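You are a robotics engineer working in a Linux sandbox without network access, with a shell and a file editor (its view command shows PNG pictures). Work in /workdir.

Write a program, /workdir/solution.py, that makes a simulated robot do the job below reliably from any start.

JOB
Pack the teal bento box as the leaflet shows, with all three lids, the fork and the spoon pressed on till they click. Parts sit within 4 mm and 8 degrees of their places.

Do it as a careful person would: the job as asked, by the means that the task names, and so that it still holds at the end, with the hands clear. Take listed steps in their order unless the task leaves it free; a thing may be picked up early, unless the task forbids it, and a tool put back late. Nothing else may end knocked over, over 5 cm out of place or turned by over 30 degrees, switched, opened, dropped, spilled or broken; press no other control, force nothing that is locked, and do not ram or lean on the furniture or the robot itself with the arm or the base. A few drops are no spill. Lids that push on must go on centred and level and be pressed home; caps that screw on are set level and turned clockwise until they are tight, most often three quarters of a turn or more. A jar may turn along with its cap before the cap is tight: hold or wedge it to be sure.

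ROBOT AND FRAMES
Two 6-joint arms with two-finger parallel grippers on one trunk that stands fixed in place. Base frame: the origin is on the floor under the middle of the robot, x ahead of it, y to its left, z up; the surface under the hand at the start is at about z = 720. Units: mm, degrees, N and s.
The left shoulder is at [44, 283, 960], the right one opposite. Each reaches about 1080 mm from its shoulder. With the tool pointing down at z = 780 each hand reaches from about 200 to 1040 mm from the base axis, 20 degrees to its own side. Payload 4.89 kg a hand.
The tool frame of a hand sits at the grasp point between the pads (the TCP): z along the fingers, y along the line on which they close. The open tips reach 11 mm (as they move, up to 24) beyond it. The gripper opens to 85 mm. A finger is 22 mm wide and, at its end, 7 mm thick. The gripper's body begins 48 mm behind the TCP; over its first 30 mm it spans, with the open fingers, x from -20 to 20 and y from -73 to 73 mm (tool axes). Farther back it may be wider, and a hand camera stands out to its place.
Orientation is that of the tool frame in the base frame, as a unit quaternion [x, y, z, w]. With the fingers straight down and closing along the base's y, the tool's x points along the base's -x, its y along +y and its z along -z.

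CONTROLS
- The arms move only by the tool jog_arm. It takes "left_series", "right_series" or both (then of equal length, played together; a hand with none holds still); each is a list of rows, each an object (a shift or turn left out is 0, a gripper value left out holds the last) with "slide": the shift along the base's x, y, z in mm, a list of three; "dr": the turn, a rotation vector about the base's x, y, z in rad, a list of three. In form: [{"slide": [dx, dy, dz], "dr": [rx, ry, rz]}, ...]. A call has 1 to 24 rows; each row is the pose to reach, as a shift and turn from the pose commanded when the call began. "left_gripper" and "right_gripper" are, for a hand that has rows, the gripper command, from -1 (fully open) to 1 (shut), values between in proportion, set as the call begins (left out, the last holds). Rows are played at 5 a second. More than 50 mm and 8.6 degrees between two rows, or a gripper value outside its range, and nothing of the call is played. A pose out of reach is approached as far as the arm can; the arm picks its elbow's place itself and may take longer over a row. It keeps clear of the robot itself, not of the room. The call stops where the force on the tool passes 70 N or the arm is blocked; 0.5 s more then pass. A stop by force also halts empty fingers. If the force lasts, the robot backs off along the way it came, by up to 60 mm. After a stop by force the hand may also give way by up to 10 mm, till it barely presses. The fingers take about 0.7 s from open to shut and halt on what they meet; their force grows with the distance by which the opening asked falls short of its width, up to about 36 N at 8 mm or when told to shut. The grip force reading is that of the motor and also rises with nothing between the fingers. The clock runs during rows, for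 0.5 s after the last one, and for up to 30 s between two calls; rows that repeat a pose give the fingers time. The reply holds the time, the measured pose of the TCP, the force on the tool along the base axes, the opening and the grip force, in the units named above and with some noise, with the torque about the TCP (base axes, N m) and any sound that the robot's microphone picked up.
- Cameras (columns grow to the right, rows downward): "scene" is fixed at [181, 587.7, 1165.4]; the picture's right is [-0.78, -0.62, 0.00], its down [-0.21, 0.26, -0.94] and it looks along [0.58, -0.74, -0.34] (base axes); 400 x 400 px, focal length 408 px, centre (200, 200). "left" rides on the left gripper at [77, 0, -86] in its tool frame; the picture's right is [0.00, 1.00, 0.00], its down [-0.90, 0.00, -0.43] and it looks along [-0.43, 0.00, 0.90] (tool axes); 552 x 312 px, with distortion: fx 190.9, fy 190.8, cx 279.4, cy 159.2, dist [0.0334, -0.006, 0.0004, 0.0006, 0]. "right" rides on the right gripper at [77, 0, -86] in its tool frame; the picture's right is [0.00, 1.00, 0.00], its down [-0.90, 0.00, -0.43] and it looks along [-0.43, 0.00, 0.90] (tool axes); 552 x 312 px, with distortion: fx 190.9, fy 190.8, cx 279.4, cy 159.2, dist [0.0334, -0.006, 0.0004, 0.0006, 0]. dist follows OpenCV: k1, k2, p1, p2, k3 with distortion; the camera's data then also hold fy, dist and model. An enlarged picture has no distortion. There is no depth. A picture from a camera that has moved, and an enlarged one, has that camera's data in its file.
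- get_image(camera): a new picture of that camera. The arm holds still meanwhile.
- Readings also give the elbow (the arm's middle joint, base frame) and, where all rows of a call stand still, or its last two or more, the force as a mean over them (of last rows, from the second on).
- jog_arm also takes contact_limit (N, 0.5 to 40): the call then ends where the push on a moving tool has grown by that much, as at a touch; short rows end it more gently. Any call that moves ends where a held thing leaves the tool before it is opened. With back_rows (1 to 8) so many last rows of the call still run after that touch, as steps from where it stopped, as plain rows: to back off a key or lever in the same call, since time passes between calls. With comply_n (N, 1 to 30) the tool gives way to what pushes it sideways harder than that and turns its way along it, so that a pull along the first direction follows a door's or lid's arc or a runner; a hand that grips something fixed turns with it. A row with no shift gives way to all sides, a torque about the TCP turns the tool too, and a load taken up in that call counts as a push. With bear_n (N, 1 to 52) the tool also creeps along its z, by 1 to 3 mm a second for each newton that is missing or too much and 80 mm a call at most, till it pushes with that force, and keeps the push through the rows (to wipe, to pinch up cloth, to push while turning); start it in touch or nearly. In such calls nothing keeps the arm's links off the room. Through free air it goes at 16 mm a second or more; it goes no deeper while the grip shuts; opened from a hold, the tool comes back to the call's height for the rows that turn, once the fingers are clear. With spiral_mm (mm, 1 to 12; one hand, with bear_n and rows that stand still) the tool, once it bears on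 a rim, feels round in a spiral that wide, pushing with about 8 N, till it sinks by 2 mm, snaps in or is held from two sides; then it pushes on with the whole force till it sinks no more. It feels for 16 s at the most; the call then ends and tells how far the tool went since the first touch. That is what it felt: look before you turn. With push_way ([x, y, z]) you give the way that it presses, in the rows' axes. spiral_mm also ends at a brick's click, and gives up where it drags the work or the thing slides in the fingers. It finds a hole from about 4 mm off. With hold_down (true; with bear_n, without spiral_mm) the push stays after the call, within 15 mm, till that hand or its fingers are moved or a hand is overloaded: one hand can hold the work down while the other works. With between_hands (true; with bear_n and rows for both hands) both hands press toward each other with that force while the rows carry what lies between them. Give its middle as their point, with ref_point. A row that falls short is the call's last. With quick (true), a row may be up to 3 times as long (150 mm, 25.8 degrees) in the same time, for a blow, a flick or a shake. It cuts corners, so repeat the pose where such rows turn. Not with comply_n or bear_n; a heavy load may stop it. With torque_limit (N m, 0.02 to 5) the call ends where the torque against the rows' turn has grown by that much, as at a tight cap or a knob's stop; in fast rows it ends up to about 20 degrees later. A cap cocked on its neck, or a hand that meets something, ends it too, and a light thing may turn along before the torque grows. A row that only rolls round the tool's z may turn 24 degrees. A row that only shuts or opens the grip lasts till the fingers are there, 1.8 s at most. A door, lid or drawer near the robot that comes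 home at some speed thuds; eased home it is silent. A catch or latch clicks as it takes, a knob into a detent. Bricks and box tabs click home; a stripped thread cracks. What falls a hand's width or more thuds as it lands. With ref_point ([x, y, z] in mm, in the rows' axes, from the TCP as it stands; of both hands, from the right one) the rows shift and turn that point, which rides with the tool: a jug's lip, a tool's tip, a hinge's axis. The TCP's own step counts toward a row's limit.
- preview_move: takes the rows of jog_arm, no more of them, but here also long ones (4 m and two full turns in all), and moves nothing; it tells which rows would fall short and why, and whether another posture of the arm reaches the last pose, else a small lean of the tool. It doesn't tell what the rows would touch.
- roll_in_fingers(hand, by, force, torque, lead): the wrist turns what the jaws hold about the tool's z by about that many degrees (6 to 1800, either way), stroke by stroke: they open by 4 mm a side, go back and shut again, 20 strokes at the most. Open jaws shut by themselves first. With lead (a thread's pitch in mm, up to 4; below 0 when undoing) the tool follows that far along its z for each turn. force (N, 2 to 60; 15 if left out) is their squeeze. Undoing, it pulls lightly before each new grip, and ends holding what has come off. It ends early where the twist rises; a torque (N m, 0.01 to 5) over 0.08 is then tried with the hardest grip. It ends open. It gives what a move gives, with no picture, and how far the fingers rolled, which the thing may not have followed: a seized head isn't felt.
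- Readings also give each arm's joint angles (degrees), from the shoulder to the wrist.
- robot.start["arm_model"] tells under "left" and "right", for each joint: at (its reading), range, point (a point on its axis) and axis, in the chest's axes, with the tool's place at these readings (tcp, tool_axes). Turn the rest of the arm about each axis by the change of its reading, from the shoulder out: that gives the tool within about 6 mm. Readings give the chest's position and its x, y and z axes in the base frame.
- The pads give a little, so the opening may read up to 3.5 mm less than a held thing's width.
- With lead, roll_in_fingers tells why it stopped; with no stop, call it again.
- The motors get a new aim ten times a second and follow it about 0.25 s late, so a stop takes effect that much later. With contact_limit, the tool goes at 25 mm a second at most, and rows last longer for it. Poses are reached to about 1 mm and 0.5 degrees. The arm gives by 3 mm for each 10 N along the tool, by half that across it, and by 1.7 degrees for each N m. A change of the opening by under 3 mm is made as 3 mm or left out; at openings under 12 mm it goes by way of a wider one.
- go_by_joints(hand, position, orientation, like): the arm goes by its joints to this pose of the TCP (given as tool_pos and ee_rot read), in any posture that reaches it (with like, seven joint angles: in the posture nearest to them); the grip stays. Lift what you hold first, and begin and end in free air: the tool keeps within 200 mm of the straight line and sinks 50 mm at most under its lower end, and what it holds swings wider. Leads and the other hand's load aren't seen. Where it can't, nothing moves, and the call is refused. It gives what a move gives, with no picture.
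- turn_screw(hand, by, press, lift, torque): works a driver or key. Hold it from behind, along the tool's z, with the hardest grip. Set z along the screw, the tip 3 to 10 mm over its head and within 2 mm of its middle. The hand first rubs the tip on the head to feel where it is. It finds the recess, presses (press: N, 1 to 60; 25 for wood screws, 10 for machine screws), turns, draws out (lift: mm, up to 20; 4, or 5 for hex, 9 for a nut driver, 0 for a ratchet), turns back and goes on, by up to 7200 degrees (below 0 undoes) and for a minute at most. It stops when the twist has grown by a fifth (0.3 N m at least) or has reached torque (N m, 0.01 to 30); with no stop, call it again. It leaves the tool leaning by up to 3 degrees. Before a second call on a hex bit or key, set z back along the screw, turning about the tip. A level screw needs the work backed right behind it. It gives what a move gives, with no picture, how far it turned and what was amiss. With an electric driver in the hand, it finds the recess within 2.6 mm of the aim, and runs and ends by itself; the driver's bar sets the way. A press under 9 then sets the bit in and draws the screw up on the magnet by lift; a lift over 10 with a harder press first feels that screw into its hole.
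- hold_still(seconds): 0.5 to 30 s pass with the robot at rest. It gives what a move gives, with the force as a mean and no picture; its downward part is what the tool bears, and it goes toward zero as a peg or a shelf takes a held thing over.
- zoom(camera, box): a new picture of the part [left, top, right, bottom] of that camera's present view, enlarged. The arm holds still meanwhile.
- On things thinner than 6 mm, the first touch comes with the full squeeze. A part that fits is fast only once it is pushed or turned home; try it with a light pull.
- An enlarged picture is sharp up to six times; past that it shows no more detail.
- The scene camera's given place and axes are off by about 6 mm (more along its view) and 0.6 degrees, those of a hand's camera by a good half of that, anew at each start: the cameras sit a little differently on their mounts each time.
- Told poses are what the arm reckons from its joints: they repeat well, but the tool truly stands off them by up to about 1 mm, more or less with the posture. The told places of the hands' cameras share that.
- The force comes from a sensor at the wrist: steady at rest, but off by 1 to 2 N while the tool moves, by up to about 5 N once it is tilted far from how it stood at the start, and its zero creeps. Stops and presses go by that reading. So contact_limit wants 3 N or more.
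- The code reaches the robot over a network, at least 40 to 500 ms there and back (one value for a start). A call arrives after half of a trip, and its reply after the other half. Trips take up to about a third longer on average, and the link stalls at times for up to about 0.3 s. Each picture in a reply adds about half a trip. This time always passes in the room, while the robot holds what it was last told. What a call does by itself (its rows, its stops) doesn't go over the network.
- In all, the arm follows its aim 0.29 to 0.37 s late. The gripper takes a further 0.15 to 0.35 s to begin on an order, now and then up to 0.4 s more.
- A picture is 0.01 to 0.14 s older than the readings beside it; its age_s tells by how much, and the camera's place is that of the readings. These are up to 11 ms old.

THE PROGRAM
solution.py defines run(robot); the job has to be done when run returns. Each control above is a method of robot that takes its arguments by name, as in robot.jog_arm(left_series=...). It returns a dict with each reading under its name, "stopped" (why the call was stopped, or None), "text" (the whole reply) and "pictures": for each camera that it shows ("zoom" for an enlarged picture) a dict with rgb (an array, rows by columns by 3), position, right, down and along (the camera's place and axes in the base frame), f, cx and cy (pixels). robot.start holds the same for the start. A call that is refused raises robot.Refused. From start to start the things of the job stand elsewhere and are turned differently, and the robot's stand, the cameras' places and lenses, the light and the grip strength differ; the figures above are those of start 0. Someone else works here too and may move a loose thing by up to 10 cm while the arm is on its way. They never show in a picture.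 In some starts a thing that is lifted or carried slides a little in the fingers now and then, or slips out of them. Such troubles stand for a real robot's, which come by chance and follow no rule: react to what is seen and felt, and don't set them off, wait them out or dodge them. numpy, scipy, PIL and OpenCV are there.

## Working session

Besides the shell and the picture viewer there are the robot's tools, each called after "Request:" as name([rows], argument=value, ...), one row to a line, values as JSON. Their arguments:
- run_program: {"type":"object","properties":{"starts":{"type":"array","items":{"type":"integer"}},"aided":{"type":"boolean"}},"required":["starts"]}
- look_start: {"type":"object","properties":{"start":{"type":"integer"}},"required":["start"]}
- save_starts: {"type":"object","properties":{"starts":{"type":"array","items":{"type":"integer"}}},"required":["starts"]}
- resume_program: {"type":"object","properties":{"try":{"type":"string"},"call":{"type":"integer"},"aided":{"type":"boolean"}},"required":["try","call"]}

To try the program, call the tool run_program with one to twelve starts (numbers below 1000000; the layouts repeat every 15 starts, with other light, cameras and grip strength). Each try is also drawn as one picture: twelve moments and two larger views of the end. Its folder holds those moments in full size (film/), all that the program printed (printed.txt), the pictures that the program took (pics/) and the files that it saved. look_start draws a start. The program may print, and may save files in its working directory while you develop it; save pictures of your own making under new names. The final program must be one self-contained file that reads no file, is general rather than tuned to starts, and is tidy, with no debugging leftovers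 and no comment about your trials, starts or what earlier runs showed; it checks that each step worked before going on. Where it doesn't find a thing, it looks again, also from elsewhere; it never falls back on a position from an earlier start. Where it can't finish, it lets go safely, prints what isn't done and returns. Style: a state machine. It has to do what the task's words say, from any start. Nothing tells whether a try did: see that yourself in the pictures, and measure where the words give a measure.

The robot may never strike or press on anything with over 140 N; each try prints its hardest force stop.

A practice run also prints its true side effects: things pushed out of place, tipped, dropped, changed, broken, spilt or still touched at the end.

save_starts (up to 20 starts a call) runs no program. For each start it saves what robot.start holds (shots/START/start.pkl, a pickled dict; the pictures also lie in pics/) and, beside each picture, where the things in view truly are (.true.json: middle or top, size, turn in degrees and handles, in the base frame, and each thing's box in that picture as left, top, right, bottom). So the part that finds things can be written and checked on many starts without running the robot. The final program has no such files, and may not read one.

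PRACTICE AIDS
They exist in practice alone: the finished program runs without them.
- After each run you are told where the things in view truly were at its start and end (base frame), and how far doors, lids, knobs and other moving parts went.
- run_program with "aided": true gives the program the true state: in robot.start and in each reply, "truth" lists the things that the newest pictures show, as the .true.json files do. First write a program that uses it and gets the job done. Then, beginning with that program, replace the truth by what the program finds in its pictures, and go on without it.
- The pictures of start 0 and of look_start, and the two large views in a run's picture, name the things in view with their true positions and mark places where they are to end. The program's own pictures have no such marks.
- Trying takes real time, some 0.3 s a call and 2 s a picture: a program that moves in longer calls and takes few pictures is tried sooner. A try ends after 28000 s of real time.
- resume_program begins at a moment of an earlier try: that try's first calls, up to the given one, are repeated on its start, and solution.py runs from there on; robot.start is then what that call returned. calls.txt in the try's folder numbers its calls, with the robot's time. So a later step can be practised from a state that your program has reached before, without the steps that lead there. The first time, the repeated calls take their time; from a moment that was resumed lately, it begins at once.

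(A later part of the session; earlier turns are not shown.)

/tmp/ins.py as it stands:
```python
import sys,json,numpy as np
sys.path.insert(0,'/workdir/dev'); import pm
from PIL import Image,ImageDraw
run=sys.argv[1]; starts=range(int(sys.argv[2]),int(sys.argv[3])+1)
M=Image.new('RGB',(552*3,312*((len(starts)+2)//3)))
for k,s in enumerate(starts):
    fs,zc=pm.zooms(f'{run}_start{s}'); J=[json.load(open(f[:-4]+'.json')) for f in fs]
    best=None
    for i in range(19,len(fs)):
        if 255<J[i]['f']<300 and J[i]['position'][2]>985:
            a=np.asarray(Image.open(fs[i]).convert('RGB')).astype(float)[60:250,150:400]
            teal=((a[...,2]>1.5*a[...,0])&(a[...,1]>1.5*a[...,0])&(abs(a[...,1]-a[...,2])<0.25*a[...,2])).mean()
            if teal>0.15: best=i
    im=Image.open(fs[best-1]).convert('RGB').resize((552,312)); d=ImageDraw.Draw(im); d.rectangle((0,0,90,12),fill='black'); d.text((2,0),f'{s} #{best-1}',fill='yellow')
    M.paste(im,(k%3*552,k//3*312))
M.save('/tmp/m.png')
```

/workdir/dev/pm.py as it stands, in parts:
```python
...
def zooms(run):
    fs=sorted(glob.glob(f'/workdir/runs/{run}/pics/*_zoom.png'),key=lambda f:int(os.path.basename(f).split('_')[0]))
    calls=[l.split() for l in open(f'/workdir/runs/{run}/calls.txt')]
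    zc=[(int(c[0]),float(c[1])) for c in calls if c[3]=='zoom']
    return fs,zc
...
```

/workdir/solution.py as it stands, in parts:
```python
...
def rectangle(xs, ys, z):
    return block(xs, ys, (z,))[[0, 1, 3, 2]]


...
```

Request:
run_program(starts=[424,425,426,427,428,429,430,431,432,433,434,435])

```text
start 424: the program ran to its end; ended at 1102 s after 480 calls; force stops 0; side effects: none; picture: runs/040_start424/film.png
truly, at the start (base frame, mm): green box divider middle [867.0, 365.0, 747.0], turned -90.0 degrees; green box divider middle [867.0, 330.0, 747.0], turned -90.0 degrees; tofu spread pot middle [741.0, 289.0, 743.0], turned -5.0 degrees; pepper spread pot middle [944.0, 221.0, 743.0], turned 32.0 degrees; green broccoli cup middle [860.0, 250.0, 747.0], turned 16.0 degrees; yellow carrot cup middle [847.0, 165.0, 747.0], turned -90.0 degrees; pinwheel wrap middle [652.0, 268.0, 742.0], turned -55.0 degrees; red food pick middle [729.0, 54.0, 735.0], turned 175.0 degrees; pinwheel wrap middle [777.0, 141.0, 742.0], turned -126.0 degrees; red food pick middle [647.0, -156.0, 735.0], turned -92.0 degrees; blue ice pack middle [627.0, -31.0, 735.0], turned -95.0 degrees; purple pot lid middle [731.0, 365.0, 734.0], turned -25.0 degrees; purple pot lid middle [663.0, 113.0, 734.0], turned 123.0 degrees; green bento lid middle [879.0, -310.0, 746.0], turned -90.0 degrees; orange lunch fork middle [747.0, -306.0, 741.0], turned -90.0 degrees; pink lunch spoon middle [687.0, -306.0, 741.0], turned -90.0 degrees
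truly, at the end (base frame, mm): green box divider middle [848.0, -67.0, 751.0], turned -90.0 degrees; green box divider middle [849.0, 8.0, 751.0], turned -90.0 degrees; tofu spread pot middle [811.0, -105.0, 747.0], turned 4.0 degrees; pepper spread pot middle [884.0, -105.0, 747.0], turned -45.0 degrees; green broccoli cup middle [810.0, -29.0, 751.0], turned 64.0 degrees; yellow carrot cup middle [884.0, -30.0, 751.0], turned -136.0 degrees; pinwheel wrap middle [884.0, 46.0, 746.0], turned -108.0 degrees; pinwheel wrap middle [810.0, 46.0, 746.0], turned -67.0 degrees; red food pick middle [883.0, 46.0, 755.0], turned -47.0 degrees; blue ice pack middle [897.0, -30.0, 790.0], turned 90.0 degrees; purple pot lid middle [811.0, -105.0, 760.0], turned -35.0 degrees; purple pot lid middle [885.0, -105.0, 760.0], turned -176.0 degrees; green bento lid middle [848.0, -30.0, 788.0], turned -90.0 degrees; orange lunch fork middle [816.0, -31.0, 790.0], turned -90.0 degrees; pink lunch spoon middle [784.0, -31.0, 790.0], turned -91.0 degrees; black sign middle [668.0, -615.0, 762.0], turned -90.0 degrees
Trouble: the divider did not enter its seat
The box is packed.

start 425: the program ran to its end; ended at 822 s after 436 calls; force stops 0; side effects: none; picture: runs/040_start425/film.png
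truly, at the start (base frame, mm): green box divider middle [917.0, 315.0, 747.0], turned -90.0 degrees; green box divider middle [917.0, 280.0, 747.0], turned -90.0 degrees; tofu spread pot middle [1016.0, 196.0, 743.0], turned 151.0 degrees; pepper spread pot middle [977.0, 115.0, 743.0], turned -90.0 degrees; green broccoli cup middle [923.0, 202.0, 747.0], turned 116.0 degrees; yellow carrot cup middle [862.0, 88.0, 747.0], turned -123.0 degrees; pinwheel wrap middle [725.0, 266.0, 742.0], turned -12.0 degrees; red food pick middle [808.0, 98.0, 735.0], turned -87.0 degrees; pinwheel wrap middle [697.0, -41.0, 742.0], turned 25.0 degrees; red food pick middle [781.0, -110.0, 735.0], turned -2.0 degrees; blue ice pack middle [716.0, -160.0, 738.0], turned 173.0 degrees; purple pot lid middle [801.0, 224.0, 734.0], turned 3.0 degrees; purple pot lid middle [759.0, 40.0, 734.0], turned 151.0 degrees; green bento lid middle [929.0, -360.0, 746.0], turned -90.0 degrees; orange lunch fork middle [797.0, -356.0, 741.0], turned -90.0 degrees; pink lunch spoon middle [737.0, -356.0, 741.0], turned -90.0 degrees
truly, at the end (base frame, mm): green box divider middle [899.0, -117.0, 751.0], turned -90.0 degrees; green box divider middle [898.0, -43.0, 751.0], turned -90.0 degrees; tofu spread pot middle [863.0, -155.0, 747.0], turned 132.0 degrees; green broccoli cup middle [861.0, -81.0, 751.0], turned 72.0 degrees; yellow carrot cup middle [934.0, -81.0, 751.0], turned -120.0 degrees; pinwheel wrap middle [933.0, -6.0, 746.0], turned 19.0 degrees; red food pick middle [933.0, -6.0, 755.0], turned 106.0 degrees; pinwheel wrap middle [861.0, -6.0, 746.0], turned 65.0 degrees; red food pick middle [861.0, -6.0, 755.0], turned 78.0 degrees; blue ice pack middle [948.0, -81.0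, 791.0], turned 90.0 degrees; purple pot lid middle [863.0, -155.0, 760.0], turned -2.0 degrees; purple pot lid middle [936.0, -156.0, 760.0], turned 145.0 degrees; green bento lid middle [898.0, -81.0, 789.0], turned -90.0 degrees; orange lunch fork middle [866.0, -82.0, 791.0], turned -90.0 degrees; pink lunch spoon middle [834.0, -82.0, 791.0], turned -90.0 degrees; black sign middle [718.0, -665.0, 762.0], turned -90.0 degrees
The box is packed.

start 426: the program ran to its end; ended at 991 s after 490 calls; force stops 0; side effects: none; picture: runs/040_start426/film.png
truly, at the start (base frame, mm): green box divider middle [917.0, 215.0, 747.0], turned -90.0 degrees; green box divider middle [917.0, 180.0, 747.0], turned -90.0 degrees; tofu spread pot middle [675.0, 141.0, 739.0], turned -138.0 degrees; pepper spread pot middle [817.0, -4.0, 743.0], turned 139.0 degrees; green broccoli cup middle [882.0, 75.0, 747.0], turned -76.0 degrees; yellow carrot cup middle [763.0, 193.0, 747.0], turned 20.0 degrees; pinwheel wrap middle [893.0, -12.0, 742.0], turned -22.0 degrees; red food pick middle [919.0, -321.0, 735.0], turned 115.0 degrees; pinwheel wrap middle [702.0, -138.0, 742.0], turned -95.0 degrees; red food pick middle [753.0, 102.0, 735.0], turned 10.0 degrees; blue ice pack middle [746.0, -270.0, 738.0], turned -54.0 degrees; purple pot lid middle [998.0, 39.0, 734.0], turned 92.0 degrees; purple pot lid middle [678.0, -23.0, 731.0], turned -84.0 degrees; green bento lid middle [924.0, -518.0, 746.0], turned -99.0 degrees; orange lunch fork middle [797.0, -456.0, 741.0], turned -90.0 degrees; pink lunch spoon middle [737.0, -456.0, 741.0], turned -90.0 degrees
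truly, at the end (base frame, mm): green box divider middle [899.0, -142.0, 751.0], turned -90.0 degrees; green box divider middle [899.0, -216.0, 751.0], turned -90.0 degrees; tofu spread pot middle [862.0, -254.0, 747.0], turned 145.0 degrees; pepper spread pot middle [937.0, -253.0, 747.0], turned 67.0 degrees; green broccoli cup middle [861.0, -179.0, 751.0], turned 25.0 degrees; yellow carrot cup middle [935.0, -178.0, 751.0], turned 31.0 degrees; pinwheel wrap middle [860.0, -104.0, 746.0], turned -37.0 degrees; red food pick middle [935.0, -103.0, 755.0], turned 117.0 degrees; blue ice pack middle [947.0, -178.0, 791.0], turned 90.0 degrees; purple pot lid middle [862.0, -254.0, 760.0], turned 126.0 degrees; purple pot lid middle [937.0, -253.0, 760.0], turned 48.0 degrees; green bento lid middle [898.0, -179.0, 789.0], turned -90.0 degrees; orange lunch fork middle [866.0, -180.0, 791.0], turned -90.0 degrees; pink lunch spoon middle [834.0, -180.0, 791.0], turned -90.0 degrees
Trouble: the fingers did not get hold of the pot lid
The box is packed.

start 427: the program ran to its end; ended at 1038 s after 507 calls; force stops 0; side effects: none; picture: runs/040_start427/film.png
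truly, at the start (base frame, mm): green box divider middle [917.0, 265.0, 747.0], turned -90.0 degrees; green box divider middle [917.0, 230.0, 747.0], turned -90.0 degrees; tofu spread pot middle [1007.0, 170.0, 743.0], turned 73.0 degrees; pepper spread pot middle [977.0, 65.0, 743.0], turned -90.0 degrees; green broccoli cup middle [877.0, 168.0, 747.0], turned 50.0 degrees; yellow carrot cup middle [899.0, 31.0, 747.0], turned -143.0 degrees; pinwheel wrap middle [746.0, 223.0, 742.0], turned -94.0 degrees; red food pick middle [698.0, 54.0, 735.0], turned 62.0 degrees; pinwheel wrap middle [786.0, 41.0, 742.0], turned -46.0 degrees; red food pick middle [692.0, -20.0, 735.0], turned -103.0 degrees; blue ice pack middle [740.0, -266.0, 738.0], turned -111.0 degrees; purple pot lid middle [782.0, 142.0, 734.0], turned -65.0 degrees; purple pot lid middle [681.0, -81.0, 731.0], turned 1.0 degrees; green bento lid middle [929.0, -410.0, 746.0], turned -90.0 degrees; orange lunch fork middle [797.0, -406.0, 741.0], turned -90.0 degrees; pink lunch spoon middle [737.0, -406.0, 741.0], turned -90.0 degrees
truly, at the end (base frame, mm): green box divider middle [897.0, -93.0, 751.0], turned 90.0 degrees; green box divider middle [899.0, -167.0, 751.0], turned -90.0 degrees; tofu spread pot middle [862.0, -205.0, 747.0], turned 113.0 degrees; green broccoli cup middle [860.0, -130.0, 751.0], turned 146.0 degrees; yellow carrot cup middle [934.0, -130.0, 751.0], turned -145.0 degrees; pinwheel wrap middle [934.0, -55.0, 746.0], turned -80.0 degrees; red food pick middle [861.0, -55.0, 755.0], turned 77.0 degrees; pinwheel wrap middle [861.0, -55.0, 746.0], turned -25.0 degrees; red food pick middle [934.0, -55.0, 755.0], turned -15.0 degrees; blue ice pack middle [947.0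, -130.0, 791.0], turned -90.0 degrees; purple pot lid middle [936.0, -205.0, 760.0], turned -162.0 degrees; purple pot lid middle [862.0, -205.0, 760.0], turned -11.0 degrees; green bento lid middle [898.0, -130.0, 789.0], turned -90.0 degrees; orange lunch fork middle [866.0, -131.0, 791.0], turned -89.0 degrees; pink lunch spoon middle [834.0, -132.0, 791.0], turned -90.0 degrees
Trouble: the divider did not enter its seat
The box is packed.

start 428: the program ran to its end; ended at 1090 s after 464 calls; force stops 0; side effects: none; picture: runs/040_start428/film.png
truly, at the start (base frame, mm): green box divider middle [817.0, 365.0, 747.0], turned -90.0 degrees; green box divider middle [817.0, 330.0, 747.0], turned -90.0 degrees; tofu spread pot middle [934.0, 250.0, 740.0], turned -5.0 degrees; pepper spread pot middle [580.0, 12.0, 740.0], turned 115.0 degrees; green broccoli cup middle [799.0, 276.0, 747.0], turned 139.0 degrees; yellow carrot cup middle [797.0, 165.0, 747.0], turned -90.0 degrees; pinwheel wrap middle [704.0, 202.0, 742.0], turned 93.0 degrees; red food pick middle [621.0, 67.0, 735.0], turned -115.0 degrees; pinwheel wrap middle [621.0, 311.0, 742.0], turned -60.0 degrees; red food pick middle [632.0, -54.0, 735.0], turned -86.0 degrees; blue ice pack middle [634.0, -115.0, 738.0], turned 169.0 degrees; purple pot lid middle [714.0, 272.0, 734.0], turned 167.0 degrees; purple pot lid middle [637.0, 125.0, 734.0], turned 90.0 degrees; green bento lid middle [829.0, -310.0, 746.0], turned -90.0 degrees; orange lunch fork middle [697.0, -306.0, 741.0], turned -90.0 degrees; pink lunch spoon middle [637.0, -306.0, 741.0], turned -90.0 degrees
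truly, at the end (base frame, mm): green box divider middle [798.0, -66.0, 751.0], turned -90.0 degrees; green box divider middle [799.0, 8.0, 751.0], turned -90.0 degrees; tofu spread pot middle [762.0, -104.0, 747.0], turned -93.0 degrees; pepper spread pot middle [835.0, -103.0, 747.0], turned 130.0 degrees; green broccoli cup middle [761.0, -29.0, 751.0], turned -152.0 degrees; yellow carrot cup middle [835.0, -30.0, 751.0], turned -140.0 degrees; pinwheel wrap middle [761.0, 46.0, 746.0], turned 152.0 degrees; red food pick middle [834.0, 45.0, 755.0], turned 169.0 degrees; pinwheel wrap middle [835.0, 46.0, 746.0], turned -113.0 degrees; red food pick middle [762.0, 47.0, 755.0], turned -70.0 degrees; blue ice pack middle [847.0, -29.0, 791.0], turned -90.0 degrees; purple pot lid middle [762.0, -104.0, 760.0], turned 165.0 degrees; purple pot lid middle [835.0, -103.0, 760.0], turned -81.0 degrees; green bento lid middle [798.0, -29.0, 789.0], turned -90.0 degrees; orange lunch fork middle [766.0, -30.0, 791.0], turned -90.0 degrees; pink lunch spoon middle [734.0, -30.0, 791.0], turned -90.0 degrees
Trouble: the fingers did not get hold of the pick
The box is packed.

start 429: the program ran to its end; ended at 1179 s after 608 calls; force stops 0; side effects: none; picture: runs/040_start429/film.png
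truly, at the start (base frame, mm): green box divider middle [917.0, 365.0, 747.0], turned -90.0 degrees; green box divider middle [917.0, 330.0, 747.0], turned -90.0 degrees; tofu spread pot middle [1015.0, 264.0, 743.0], turned -62.0 degrees; pepper spread pot middle [1001.0, 178.0, 743.0], turned 75.0 degrees; green broccoli cup middle [897.0, 260.0, 747.0], turned -90.0 degrees; yellow carrot cup middle [908.0, 144.0, 747.0], turned -161.0 degrees; pinwheel wrap middle [817.0, 260.0, 742.0], turned -90.0 degrees; red food pick middle [692.0, 144.0, 735.0], turned 82.0 degrees; pinwheel wrap middle [825.0, 148.0, 742.0], turned -137.0 degrees; red food pick middle [693.0, 97.0, 735.0], turned 102.0 degrees; blue ice pack middle [696.0, -21.0, 738.0], turned -98.0 degrees; purple pot lid middle [743.0, 269.0, 734.0], turned -104.0 degrees; purple pot lid middle [800.0, 397.0, 732.0], turned 94.0 degrees; green bento lid middle [970.0, -387.0, 746.0], turned -34.0 degrees; orange lunch fork middle [797.0, -306.0, 741.0], turned -90.0 degrees; pink lunch spoon middle [737.0, -306.0, 741.0], turned -90.0 degrees
truly, at the end (base frame, mm): green box divider middle [899.0, -67.0, 751.0], turned -90.0 degrees; green box divider middle [900.0, 7.0, 751.0], turned -90.0 degrees; tofu spread pot middle [862.0, -106.0, 747.0], turned -73.0 degrees; green broccoli cup middle [862.0, -29.0, 751.0], turned -135.0 degrees; yellow carrot cup middle [936.0, -30.0, 751.0], turned 162.0 degrees; pinwheel wrap middle [937.0, 45.0, 746.0], turned -159.0 degrees; red food pick middle [937.0, 45.0, 755.0], turned 78.0 degrees; pinwheel wrap middle [861.0, 45.0, 746.0], turned -88.0 degrees; red food pick middle [861.0, 44.0, 755.0], turned 107.0 degrees; blue ice pack middle [947.0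, -30.0, 791.0], turned -90.0 degrees; purple pot lid middle [936.0, -106.0, 760.0], turned -98.0 degrees; purple pot lid middle [862.0, -106.0, 760.0], turned -106.0 degrees; green bento lid middle [898.0, -30.0, 789.0], turned -90.0 degrees; orange lunch fork middle [866.0, -31.0, 791.0], turned -90.0 degrees; pink lunch spoon middle [834.0, -31.0, 791.0], turned -90.0 degrees; black sign middle [718.0, -615.0, 762.0], turned -90.0 degrees
Trouble: stopped in row 6 (left hand): the held thing left the tool; the commanded pose is now the measured one
Trouble: the pot lid did not enter its seat
Trouble: the pot lid did not enter its seat
Trouble: stopped in row 7 (left hand): the held thing left the tool; the commanded pose is now the measured one
Trouble: stopped in row 23 (left hand): the held thing left the tool; the commanded pose is now the measured one
The box is packed.

start 430: the program ran to its end; ended at 785 s after 419 calls; force stops 0; side effects: none; picture: runs/040_start430/film.png
truly, at the start (base frame, mm): green box divider middle [867.0, 365.0, 747.0], turned -90.0 degrees; green box divider middle [867.0, 330.0, 747.0], turned -90.0 degrees; tofu spread pot middle [969.0, 266.0, 743.0], turned -18.0 degrees; pepper spread pot middle [923.0, 178.0, 743.0], turned 37.0 degrees; green broccoli cup middle [756.0, 205.0, 747.0], turned -81.0 degrees; yellow carrot cup middle [847.0, 210.0, 747.0], turned 176.0 degrees; pinwheel wrap middle [752.0, 354.0, 742.0], turned -110.0 degrees; red food pick middle [655.0, 292.0, 735.0], turned 77.0 degrees; pinwheel wrap middle [631.0, -93.0, 739.0], turned 61.0 degrees; red food pick middle [705.0, -117.0, 735.0], turned -25.0 degrees; blue ice pack middle [834.0, -209.0, 738.0], turned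 173.0 degrees; purple pot lid middle [643.0, 45.0, 734.0], turned 20.0 degrees; purple pot lid middle [647.0, 147.0, 734.0], turned 46.0 degrees; green bento lid middle [942.0, -378.0, 745.0], turned -159.0 degrees; orange lunch fork middle [747.0, -306.0, 741.0], turned -90.0 degrees; pink lunch spoon middle [687.0, -306.0, 741.0], turned -90.0 degrees
truly, at the end (base frame, mm): green box divider middle [848.0, 7.0, 751.0], turned -90.0 degrees; green box divider middle [849.0, -67.0, 751.0], turned -90.0 degrees; tofu spread pot middle [812.0, -105.0, 747.0], turned -25.0 degrees; green broccoli cup middle [811.0, -29.0, 751.0], turned -124.0 degrees; yellow carrot cup middle [885.0, -30.0, 751.0], turned 149.0 degrees; pinwheel wrap middle [885.0, 46.0, 746.0], turned -160.0 degrees; red food pick middle [885.0, 46.0, 755.0], turned 108.0 degrees; pinwheel wrap middle [810.0, 44.0, 746.0], turned 93.0 degrees; red food pick middle [810.0, 45.0, 755.0], turned 74.0 degrees; blue ice pack middle [898.0, -30.0, 790.0], turned 90.0 degrees; purple pot lid middle [887.0, -105.0, 760.0], turned 141.0 degrees; purple pot lid middle [812.0, -105.0, 760.0], turned 59.0 degrees; green bento lid middle [848.0, -30.0, 788.0], turned -90.0 degrees; orange lunch fork middle [816.0, -31.0, 790.0], turned -90.0 degrees; pink lunch spoon middle [784.0, -31.0, 790.0], turned -90.0 degrees; black sign middle [668.0, -615.0, 762.0], turned -90.0 degrees
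The box is packed.

start 431: the program ran to its end; ended at 1214 s after 530 calls; force stops 0; side effects: none; picture: runs/040_start431/film.png
truly, at the start (base frame, mm): green box divider middle [917.0, 315.0, 747.0], turned -90.0 degrees; green box divider middle [917.0, 280.0, 747.0], turned -90.0 degrees; tofu spread pot middle [1004.0, 158.0, 743.0], turned 121.0 degrees; pepper spread pot middle [886.0, 100.0, 743.0], turned 20.0 degrees; green broccoli cup middle [909.0, 228.0, 747.0], turned 92.0 degrees; yellow carrot cup middle [738.0, 244.0, 747.0], turned -11.0 degrees; pinwheel wrap middle [811.0, 173.0, 742.0], turned 2.0 degrees; red food pick middle [774.0, 302.0, 735.0], turned -114.0 degrees; pinwheel wrap middle [678.0, -37.0, 738.0], turned 98.0 degrees; red food pick middle [836.0, -220.0, 735.0], turned -162.0 degrees; blue ice pack middle [723.0, -140.0, 738.0], turned 17.0 degrees; purple pot lid middle [737.0, 165.0, 734.0], turned 90.0 degrees; purple pot lid middle [747.0, 36.0, 734.0], turned -60.0 degrees; green bento lid middle [929.0, -360.0, 746.0], turned -90.0 degrees; orange lunch fork middle [797.0, -356.0, 741.0], turned -90.0 degrees; pink lunch spoon middle [737.0, -356.0, 741.0], turned -90.0 degrees
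truly, at the end (base frame, mm): green box divider middle [899.0, -116.0, 751.0], turned -90.0 degrees; green box divider middle [899.0, -42.0, 751.0], turned -90.0 degrees; tofu spread pot middle [863.0, -154.0, 747.0], turned 41.0 degrees; pepper spread pot middle [937.0, -154.0, 747.0], turned -47.0 degrees; green broccoli cup middle [860.0, -79.0, 751.0], turned 25.0 degrees; yellow carrot cup middle [936.0, -80.0, 751.0], turned -10.0 degrees; pinwheel wrap middle [935.0, -5.0, 746.0], turned 9.0 degrees; red food pick middle [935.0, -5.0, 755.0], turned 75.0 degrees; pinwheel wrap middle [862.0, -5.0, 746.0], turned 95.0 degrees; blue ice pack middle [948.0, -79.0, 790.0], turned -90.0 degrees; purple pot lid middle [863.0, -154.0, 760.0], turned -141.0 degrees; purple pot lid middle [937.0, -154.0, 760.0], turned 58.0 degrees; green bento lid middle [899.0, -79.0, 788.0], turned -90.0 degrees; orange lunch fork middle [867.0, -80.0, 790.0], turned -90.0 degrees; pink lunch spoon middle [835.0, -80.0, 790.0], turned -90.0 degrees; black sign middle [718.0, -665.0, 762.0], turned -90.0 degrees
Trouble: stopped in row 4 (left hand): the held thing left the tool; the commanded pose is now the measured one
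Trouble: the fork did not enter its seat
Trouble: the fork did not enter its seat
The box is packed.

start 432: the program ran to its end; ended at 1070 s after 484 calls; force stops 0; side effects: none; picture: runs/040_start432/film.png
truly, at the start (base frame, mm): green box divider middle [817.0, 365.0, 747.0], turned -90.0 degrees; green box divider middle [817.0, 330.0, 747.0], turned -90.0 degrees; tofu spread pot middle [910.0, 241.0, 743.0], turned 163.0 degrees; pepper spread pot middle [877.0, 165.0, 743.0], turned -90.0 degrees; green broccoli cup middle [837.0, 266.0, 747.0], turned -8.0 degrees; yellow carrot cup middle [728.0, 152.0, 747.0], turned -179.0 degrees; pinwheel wrap middle [708.0, 274.0, 742.0], turned 127.0 degrees; red food pick middle [782.0, 190.0, 735.0], turned 89.0 degrees; pinwheel wrap middle [598.0, 24.0, 742.0], turned 26.0 degrees; red food pick middle [696.0, -130.0, 735.0], turned -179.0 degrees; blue ice pack middle [605.0, -126.0, 738.0], turned 82.0 degrees; purple pot lid middle [666.0, 371.0, 734.0], turned 32.0 degrees; purple pot lid middle [590.0, 135.0, 734.0], turned 24.0 degrees; green bento lid middle [829.0, -310.0, 746.0], turned -90.0 degrees; orange lunch fork middle [697.0, -306.0, 741.0], turned -90.0 degrees; pink lunch spoon middle [637.0, -306.0, 741.0], turned -90.0 degrees
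truly, at the end (base frame, mm): green box divider middle [799.0, -67.0, 751.0], turned -90.0 degrees; green box divider middle [798.0, 6.0, 751.0], turned -90.0 degrees; tofu spread pot middle [762.0, -106.0, 747.0], turned -97.0 degrees; pepper spread pot middle [836.0, -106.0, 747.0], turned -139.0 degrees; green broccoli cup middle [761.0, -30.0, 751.0], turned -61.0 degrees; yellow carrot cup middle [835.0, -31.0, 751.0], turned 106.0 degrees; pinwheel wrap middle [760.0, 44.0, 746.0], turned 88.0 degrees; red food pick middle [834.0, 45.0, 755.0], turned 75.0 degrees; pinwheel wrap middle [834.0, 45.0, 746.0], turned -24.0 degrees; red food pick middle [760.0, 44.0, 755.0], turned 78.0 degrees; blue ice pack middle [848.0, -30.0, 790.0], turned 90.0 degrees; purple pot lid middle [762.0, -106.0, 760.0], turned -20.0 degrees; purple pot lid middle [836.0, -106.0, 760.0], turned 153.0 degrees; green bento lid middle [799.0, -30.0, 788.0], turned -90.0 degrees; orange lunch fork middle [767.0, -31.0, 790.0], turned -90.0 degrees; pink lunch spoon middle [735.0, -32.0, 790.0], turned -90.0 degrees
Trouble: stopped in row 4 (left hand): the held thing left the tool; the commanded pose is now the measured one
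The box is packed.

start 433: the program ran to its end; ended at 1079 s after 539 calls; force stops 0; side effects: none; picture: runs/040_start433/film.png
truly, at the start (base frame, mm): green box divider middle [817.0, 265.0, 747.0], turned -90.0 degrees; green box divider middle [817.0, 230.0, 747.0], turned -90.0 degrees; tofu spread pot middle [931.0, 179.0, 740.0], turned -85.0 degrees; pepper spread pot middle [909.0, 61.0, 743.0], turned -84.0 degrees; green broccoli cup middle [797.0, 160.0, 747.0], turned -90.0 degrees; yellow carrot cup middle [619.0, 29.0, 747.0], turned -144.0 degrees; pinwheel wrap middle [723.0, 190.0, 742.0], turned -79.0 degrees; red food pick middle [821.0, 55.0, 735.0], turned -38.0 degrees; pinwheel wrap middle [703.0, 252.0, 742.0], turned 103.0 degrees; red food pick middle [584.0, 178.0, 726.0], turned -1.0 degrees; blue ice pack middle [636.0, -212.0, 738.0], turned -46.0 degrees; purple pot lid middle [645.0, 175.0, 734.0], turned 107.0 degrees; purple pot lid middle [717.0, 43.0, 734.0], turned 162.0 degrees; green bento lid middle [822.0, -467.0, 746.0], turned 83.0 degrees; orange lunch fork middle [697.0, -406.0, 741.0], turned -90.0 degrees; pink lunch spoon middle [637.0, -406.0, 741.0], turned -90.0 degrees
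truly, at the end (base frame, mm): green box divider middle [798.0, -93.0, 751.0], turned 90.0 degrees; green box divider middle [799.0, -166.0, 751.0], turned -90.0 degrees; tofu spread pot middle [763.0, -205.0, 747.0], turned -151.0 degrees; pepper spread pot middle [836.0, -205.0, 747.0], turned -138.0 degrees; green broccoli cup middle [761.0, -129.0, 751.0], turned -34.0 degrees; yellow carrot cup middle [835.0, -129.0, 751.0], turned -124.0 degrees; pinwheel wrap middle [835.0, -55.0, 746.0], turned -96.0 degrees; red food pick middle [835.0, -55.0, 755.0], turned 76.0 degrees; pinwheel wrap middle [761.0, -55.0, 746.0], turned 162.0 degrees; red food pick middle [760.0, -55.0, 755.0], turned 138.0 degrees; blue ice pack middle [848.0, -129.0, 791.0], turned 90.0 degrees; purple pot lid middle [836.0, -205.0, 760.0], turned 126.0 degrees; purple pot lid middle [763.0, -205.0, 760.0], turned 146.0 degrees; green bento lid middle [798.0, -129.0, 789.0], turned -90.0 degrees; orange lunch fork middle [766.0, -130.0, 791.0], turned -90.0 degrees; pink lunch spoon middle [734.0, -130.0, 791.0], turned -90.0 degrees
Trouble: the divider did not enter its seat
The box is packed.

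start 434: the program ran to its end; ended at 1170 s after 474 calls; force stops 0; side effects: none; picture: runs/040_start434/film.png
truly, at the start (base frame, mm): green box divider middle [817.0, 415.0, 747.0], turned -90.0 degrees; green box divider middle [817.0, 380.0, 747.0], turned -90.0 degrees; tofu spread pot middle [939.0, 293.0, 739.0], turned -23.0 degrees; pepper spread pot middle [877.0, 215.0, 743.0], turned -90.0 degrees; green broccoli cup middle [797.0, 310.0, 747.0], turned -90.0 degrees; yellow carrot cup middle [797.0, 215.0, 747.0], turned -90.0 degrees; pinwheel wrap middle [717.0, 310.0, 742.0], turned -90.0 degrees; pinwheel wrap middle [704.0, 224.0, 742.0], turned -30.0 degrees; red food pick middle [565.0, 86.0, 726.0], turned -169.0 degrees; blue ice pack middle [604.0, -73.0, 738.0], turned -44.0 degrees; purple pot lid middle [650.0, 343.0, 734.0], turned -103.0 degrees; purple pot lid middle [615.0, 207.0, 734.0], turned 37.0 degrees; green bento lid middle [829.0, -260.0, 746.0], turned -90.0 degrees; orange lunch fork middle [697.0, -256.0, 741.0], turned -90.0 degrees; pink lunch spoon middle [637.0, -256.0, 741.0], turned -90.0 degrees; white prep board middle [757.0, 20.0, 736.0], turned -90.0 degrees
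truly, at the end (base frame, mm): green box divider middle [798.0, 57.0, 751.0], turned -90.0 degrees; green box divider middle [798.0, -17.0, 751.0], turned -90.0 degrees; tofu spread pot middle [762.0, -55.0, 747.0], turned -91.0 degrees; pepper spread pot middle [836.0, -54.0, 747.0], turned -148.0 degrees; green broccoli cup middle [761.0, 20.0, 751.0], turned -136.0 degrees; yellow carrot cup middle [835.0, 20.0, 751.0], turned -35.0 degrees; pinwheel wrap middle [836.0, 94.0, 746.0], turned -138.0 degrees; pinwheel wrap middle [761.0, 95.0, 746.0], turned 20.0 degrees; red food pick middle [836.0, 94.0, 755.0], turned -133.0 degrees; blue ice pack middle [847.0, 20.0, 790.0], turned -89.0 degrees; purple pot lid middle [762.0, -55.0, 760.0], turned -61.0 degrees; purple pot lid middle [836.0, -54.0, 760.0], turned 47.0 degrees; green bento lid middle [798.0, 20.0, 788.0], turned -90.0 degrees; orange lunch fork middle [766.0, 18.0, 790.0], turned -90.0 degrees; pink lunch spoon middle [734.0, 18.0, 790.0], turned -90.0 degrees; black sign middle [618.0, -565.0, 762.0], turned -90.0 degrees
Trouble: stopped in row 11 (right hand): the held thing left the tool; the commanded pose is now the measured one
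The box is packed.

start 435: the program ran to its end; ended at 1175 s after 515 calls; force stops 0; side effects: none; picture: runs/040_start435/film.png
truly, at the start (base frame, mm): green box divider middle [817.0, 215.0, 747.0], turned -90.0 degrees; green box divider middle [817.0, 180.0, 747.0], turned -90.0 degrees; tofu spread pot middle [937.0, 151.0, 739.0], turned 167.0 degrees; pepper spread pot middle [895.0, 61.0, 743.0], turned -179.0 degrees; green broccoli cup middle [699.0, 211.0, 747.0], turned -168.0 degrees; yellow carrot cup middle [817.0, -12.0, 747.0], turned -21.0 degrees; pinwheel wrap middle [652.0, 137.0, 742.0], turned 86.0 degrees; red food pick middle [606.0, -187.0, 735.0], turned 97.0 degrees; pinwheel wrap middle [631.0, 55.0, 742.0], turned 63.0 degrees; red food pick middle [699.0, 17.0, 735.0], turned 34.0 degrees; blue ice pack middle [664.0, -265.0, 738.0], turned -104.0 degrees; purple pot lid middle [795.0, 101.0, 734.0], turned -39.0 degrees; purple pot lid middle [622.0, -41.0, 734.0], turned -10.0 degrees; green bento lid middle [825.0, -448.0, 746.0], turned 83.0 degrees; orange lunch fork middle [697.0, -456.0, 741.0], turned -90.0 degrees; pink lunch spoon middle [637.0, -456.0, 741.0], turned -90.0 degrees
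truly, at the end (base frame, mm): green box divider middle [798.0, -143.0, 751.0], turned -90.0 degrees; green box divider middle [799.0, -217.0, 751.0], turned -90.0 degrees; tofu spread pot middle [762.0, -254.0, 747.0], turned -171.0 degrees; pepper spread pot middle [835.0, -256.0, 747.0], turned 109.0 degrees; green broccoli cup middle [760.0, -179.0, 751.0], turned -49.0 degrees; yellow carrot cup middle [834.0, -179.0, 751.0], turned -101.0 degrees; pinwheel wrap middle [834.0, -105.0, 746.0], turned 103.0 degrees; red food pick middle [761.0, -105.0, 755.0], turned 75.0 degrees; pinwheel wrap middle [761.0, -105.0, 746.0], turned 87.0 degrees; red food pick middle [834.0, -105.0, 755.0], turned 49.0 degrees; blue ice pack middle [847.0, -180.0, 791.0], turned -90.0 degrees; purple pot lid middle [762.0, -254.0, 760.0], turned -13.0 degrees; purple pot lid middle [835.0, -256.0, 760.0], turned -1.0 degrees; green bento lid middle [798.0, -180.0, 789.0], turned -90.0 degrees; orange lunch fork middle [766.0, -181.0, 791.0], turned -90.0 degrees; pink lunch spoon middle [734.0, -181.0, 791.0], turned -90.0 degrees
Trouble: stopped in row 5 (left hand): the held thing left the tool; the commanded pose is now the measured one
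The box is packed.
```

```bash
cd /workdir; python /tmp/ins.py 040 424 435; python - <<'E'
import sys; sys.path.insert(0,'/workdir/dev'); import pm
from PIL import Image,ImageDraw
M=Image.new('RGB',(552*3,312*4))
for k,s in enumerate(range(424,436)):
    fs,_=pm.zooms(f'040_start{s}'); im=Image.open(fs[-2]).convert('RGB').resize((552,312)); d=ImageDraw.Draw(im); d.rectangle((0,0,40,12),fill='black'); d.text((2,0),str(s),fill='yellow'); M.paste(im,(k%3*552,k//3*312))
M.save('/tmp/end.png')
E
cmp solution.py runs/040_start424/solution.py && echo "solution.py is the tested file"; cat runs/040_start*/printed.txt | sed 's/stopped in row.*left the tool.*/dropped/' | sort | uniq -c
```

```text
solution.py is the tested file
     12 The box is packed.
      7 Trouble: dropped
      3 Trouble: the divider did not enter its seat
      1 Trouble: the fingers did not get hold of the pick
      1 Trouble: the fingers did not get hold of the pot lid
      2 Trouble: the fork did not enter its seat
      2 Trouble: the pot lid did not enter its seat
```

View /tmp/m.png

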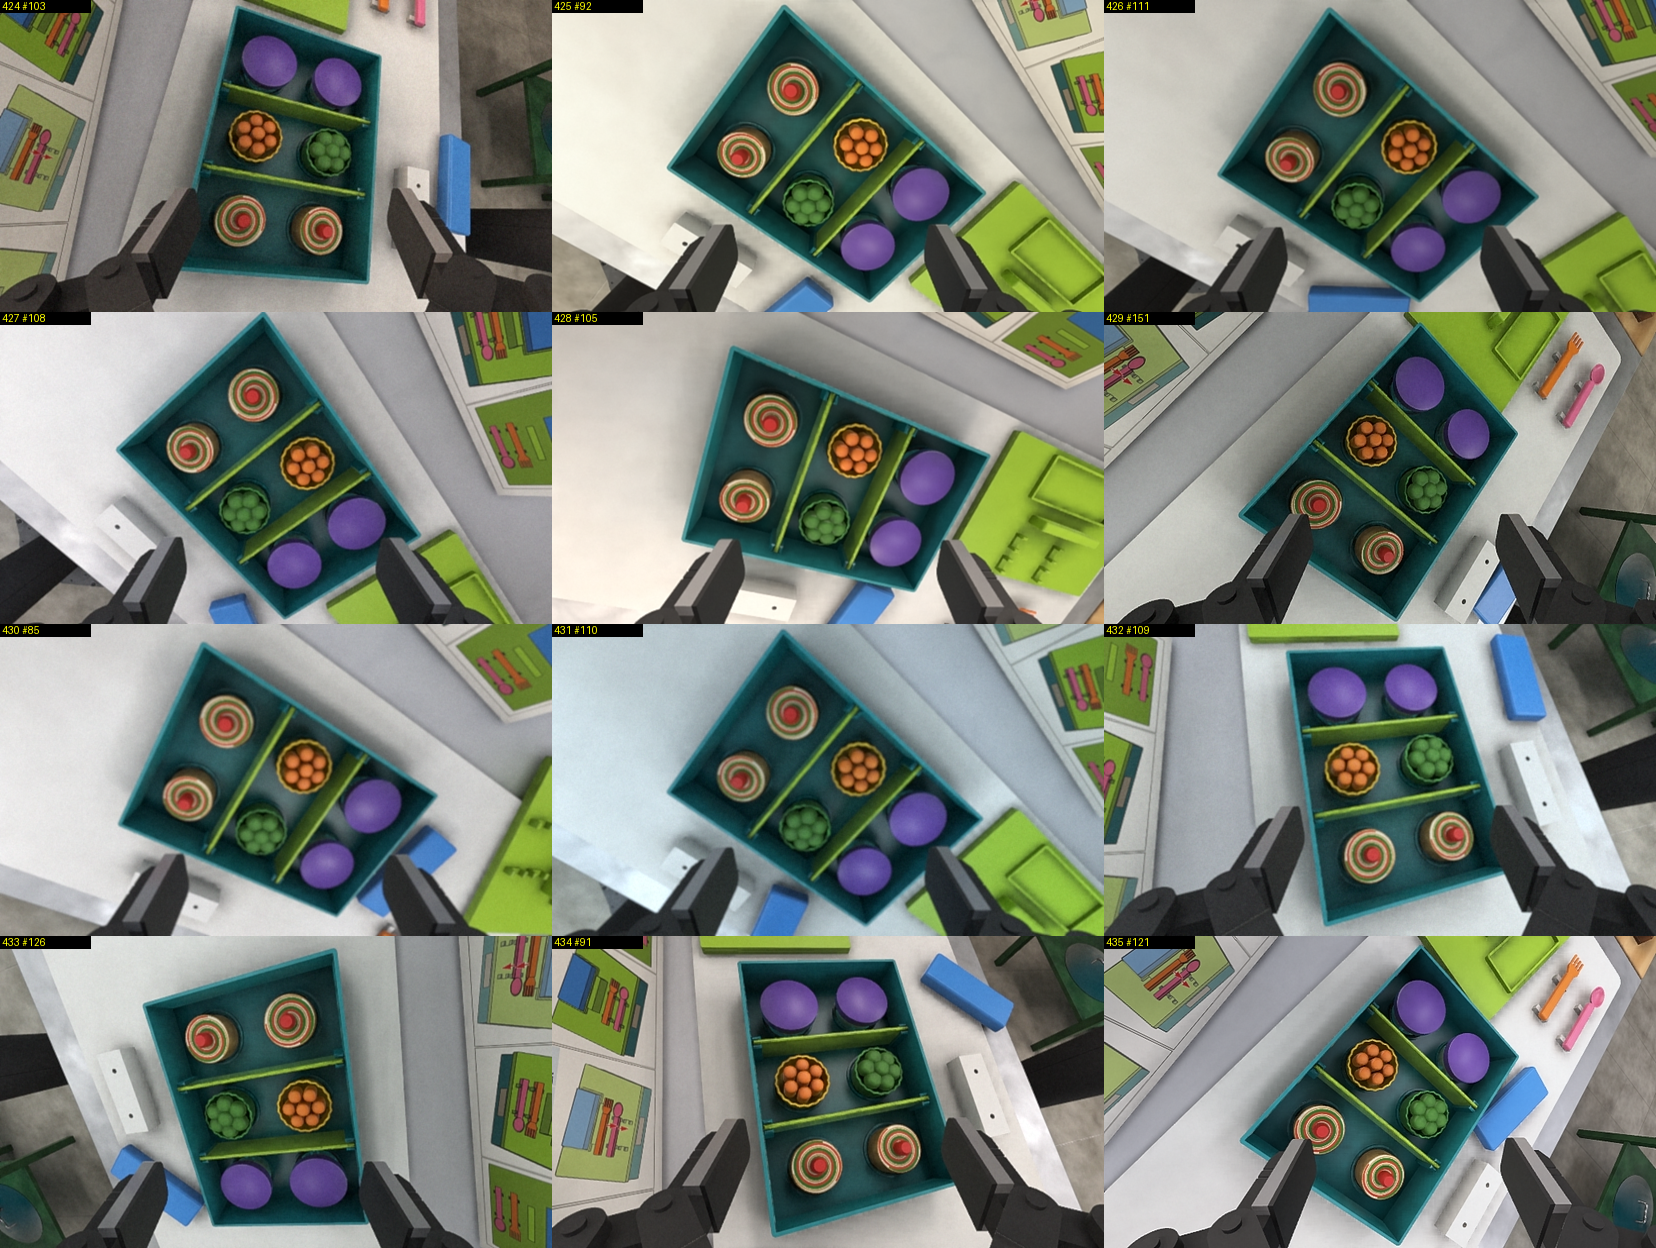

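View /tmp/end.png

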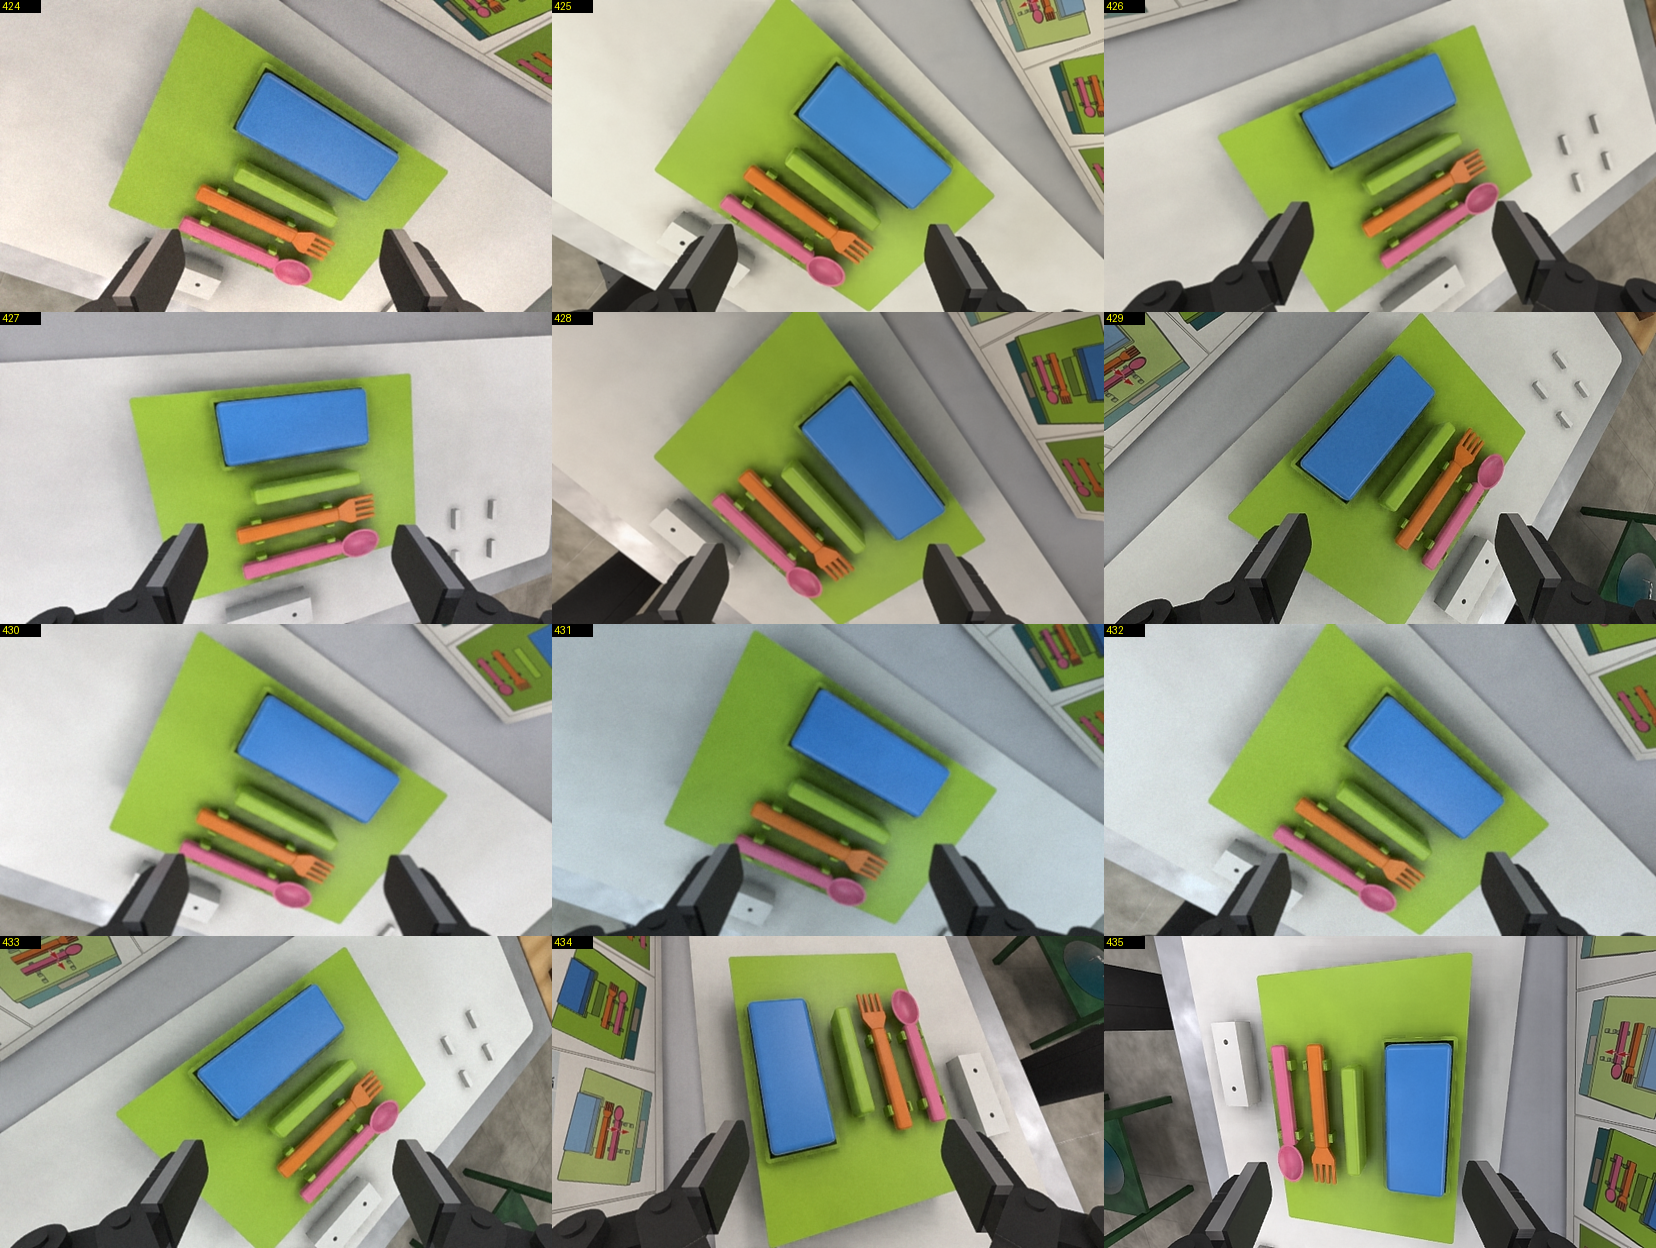

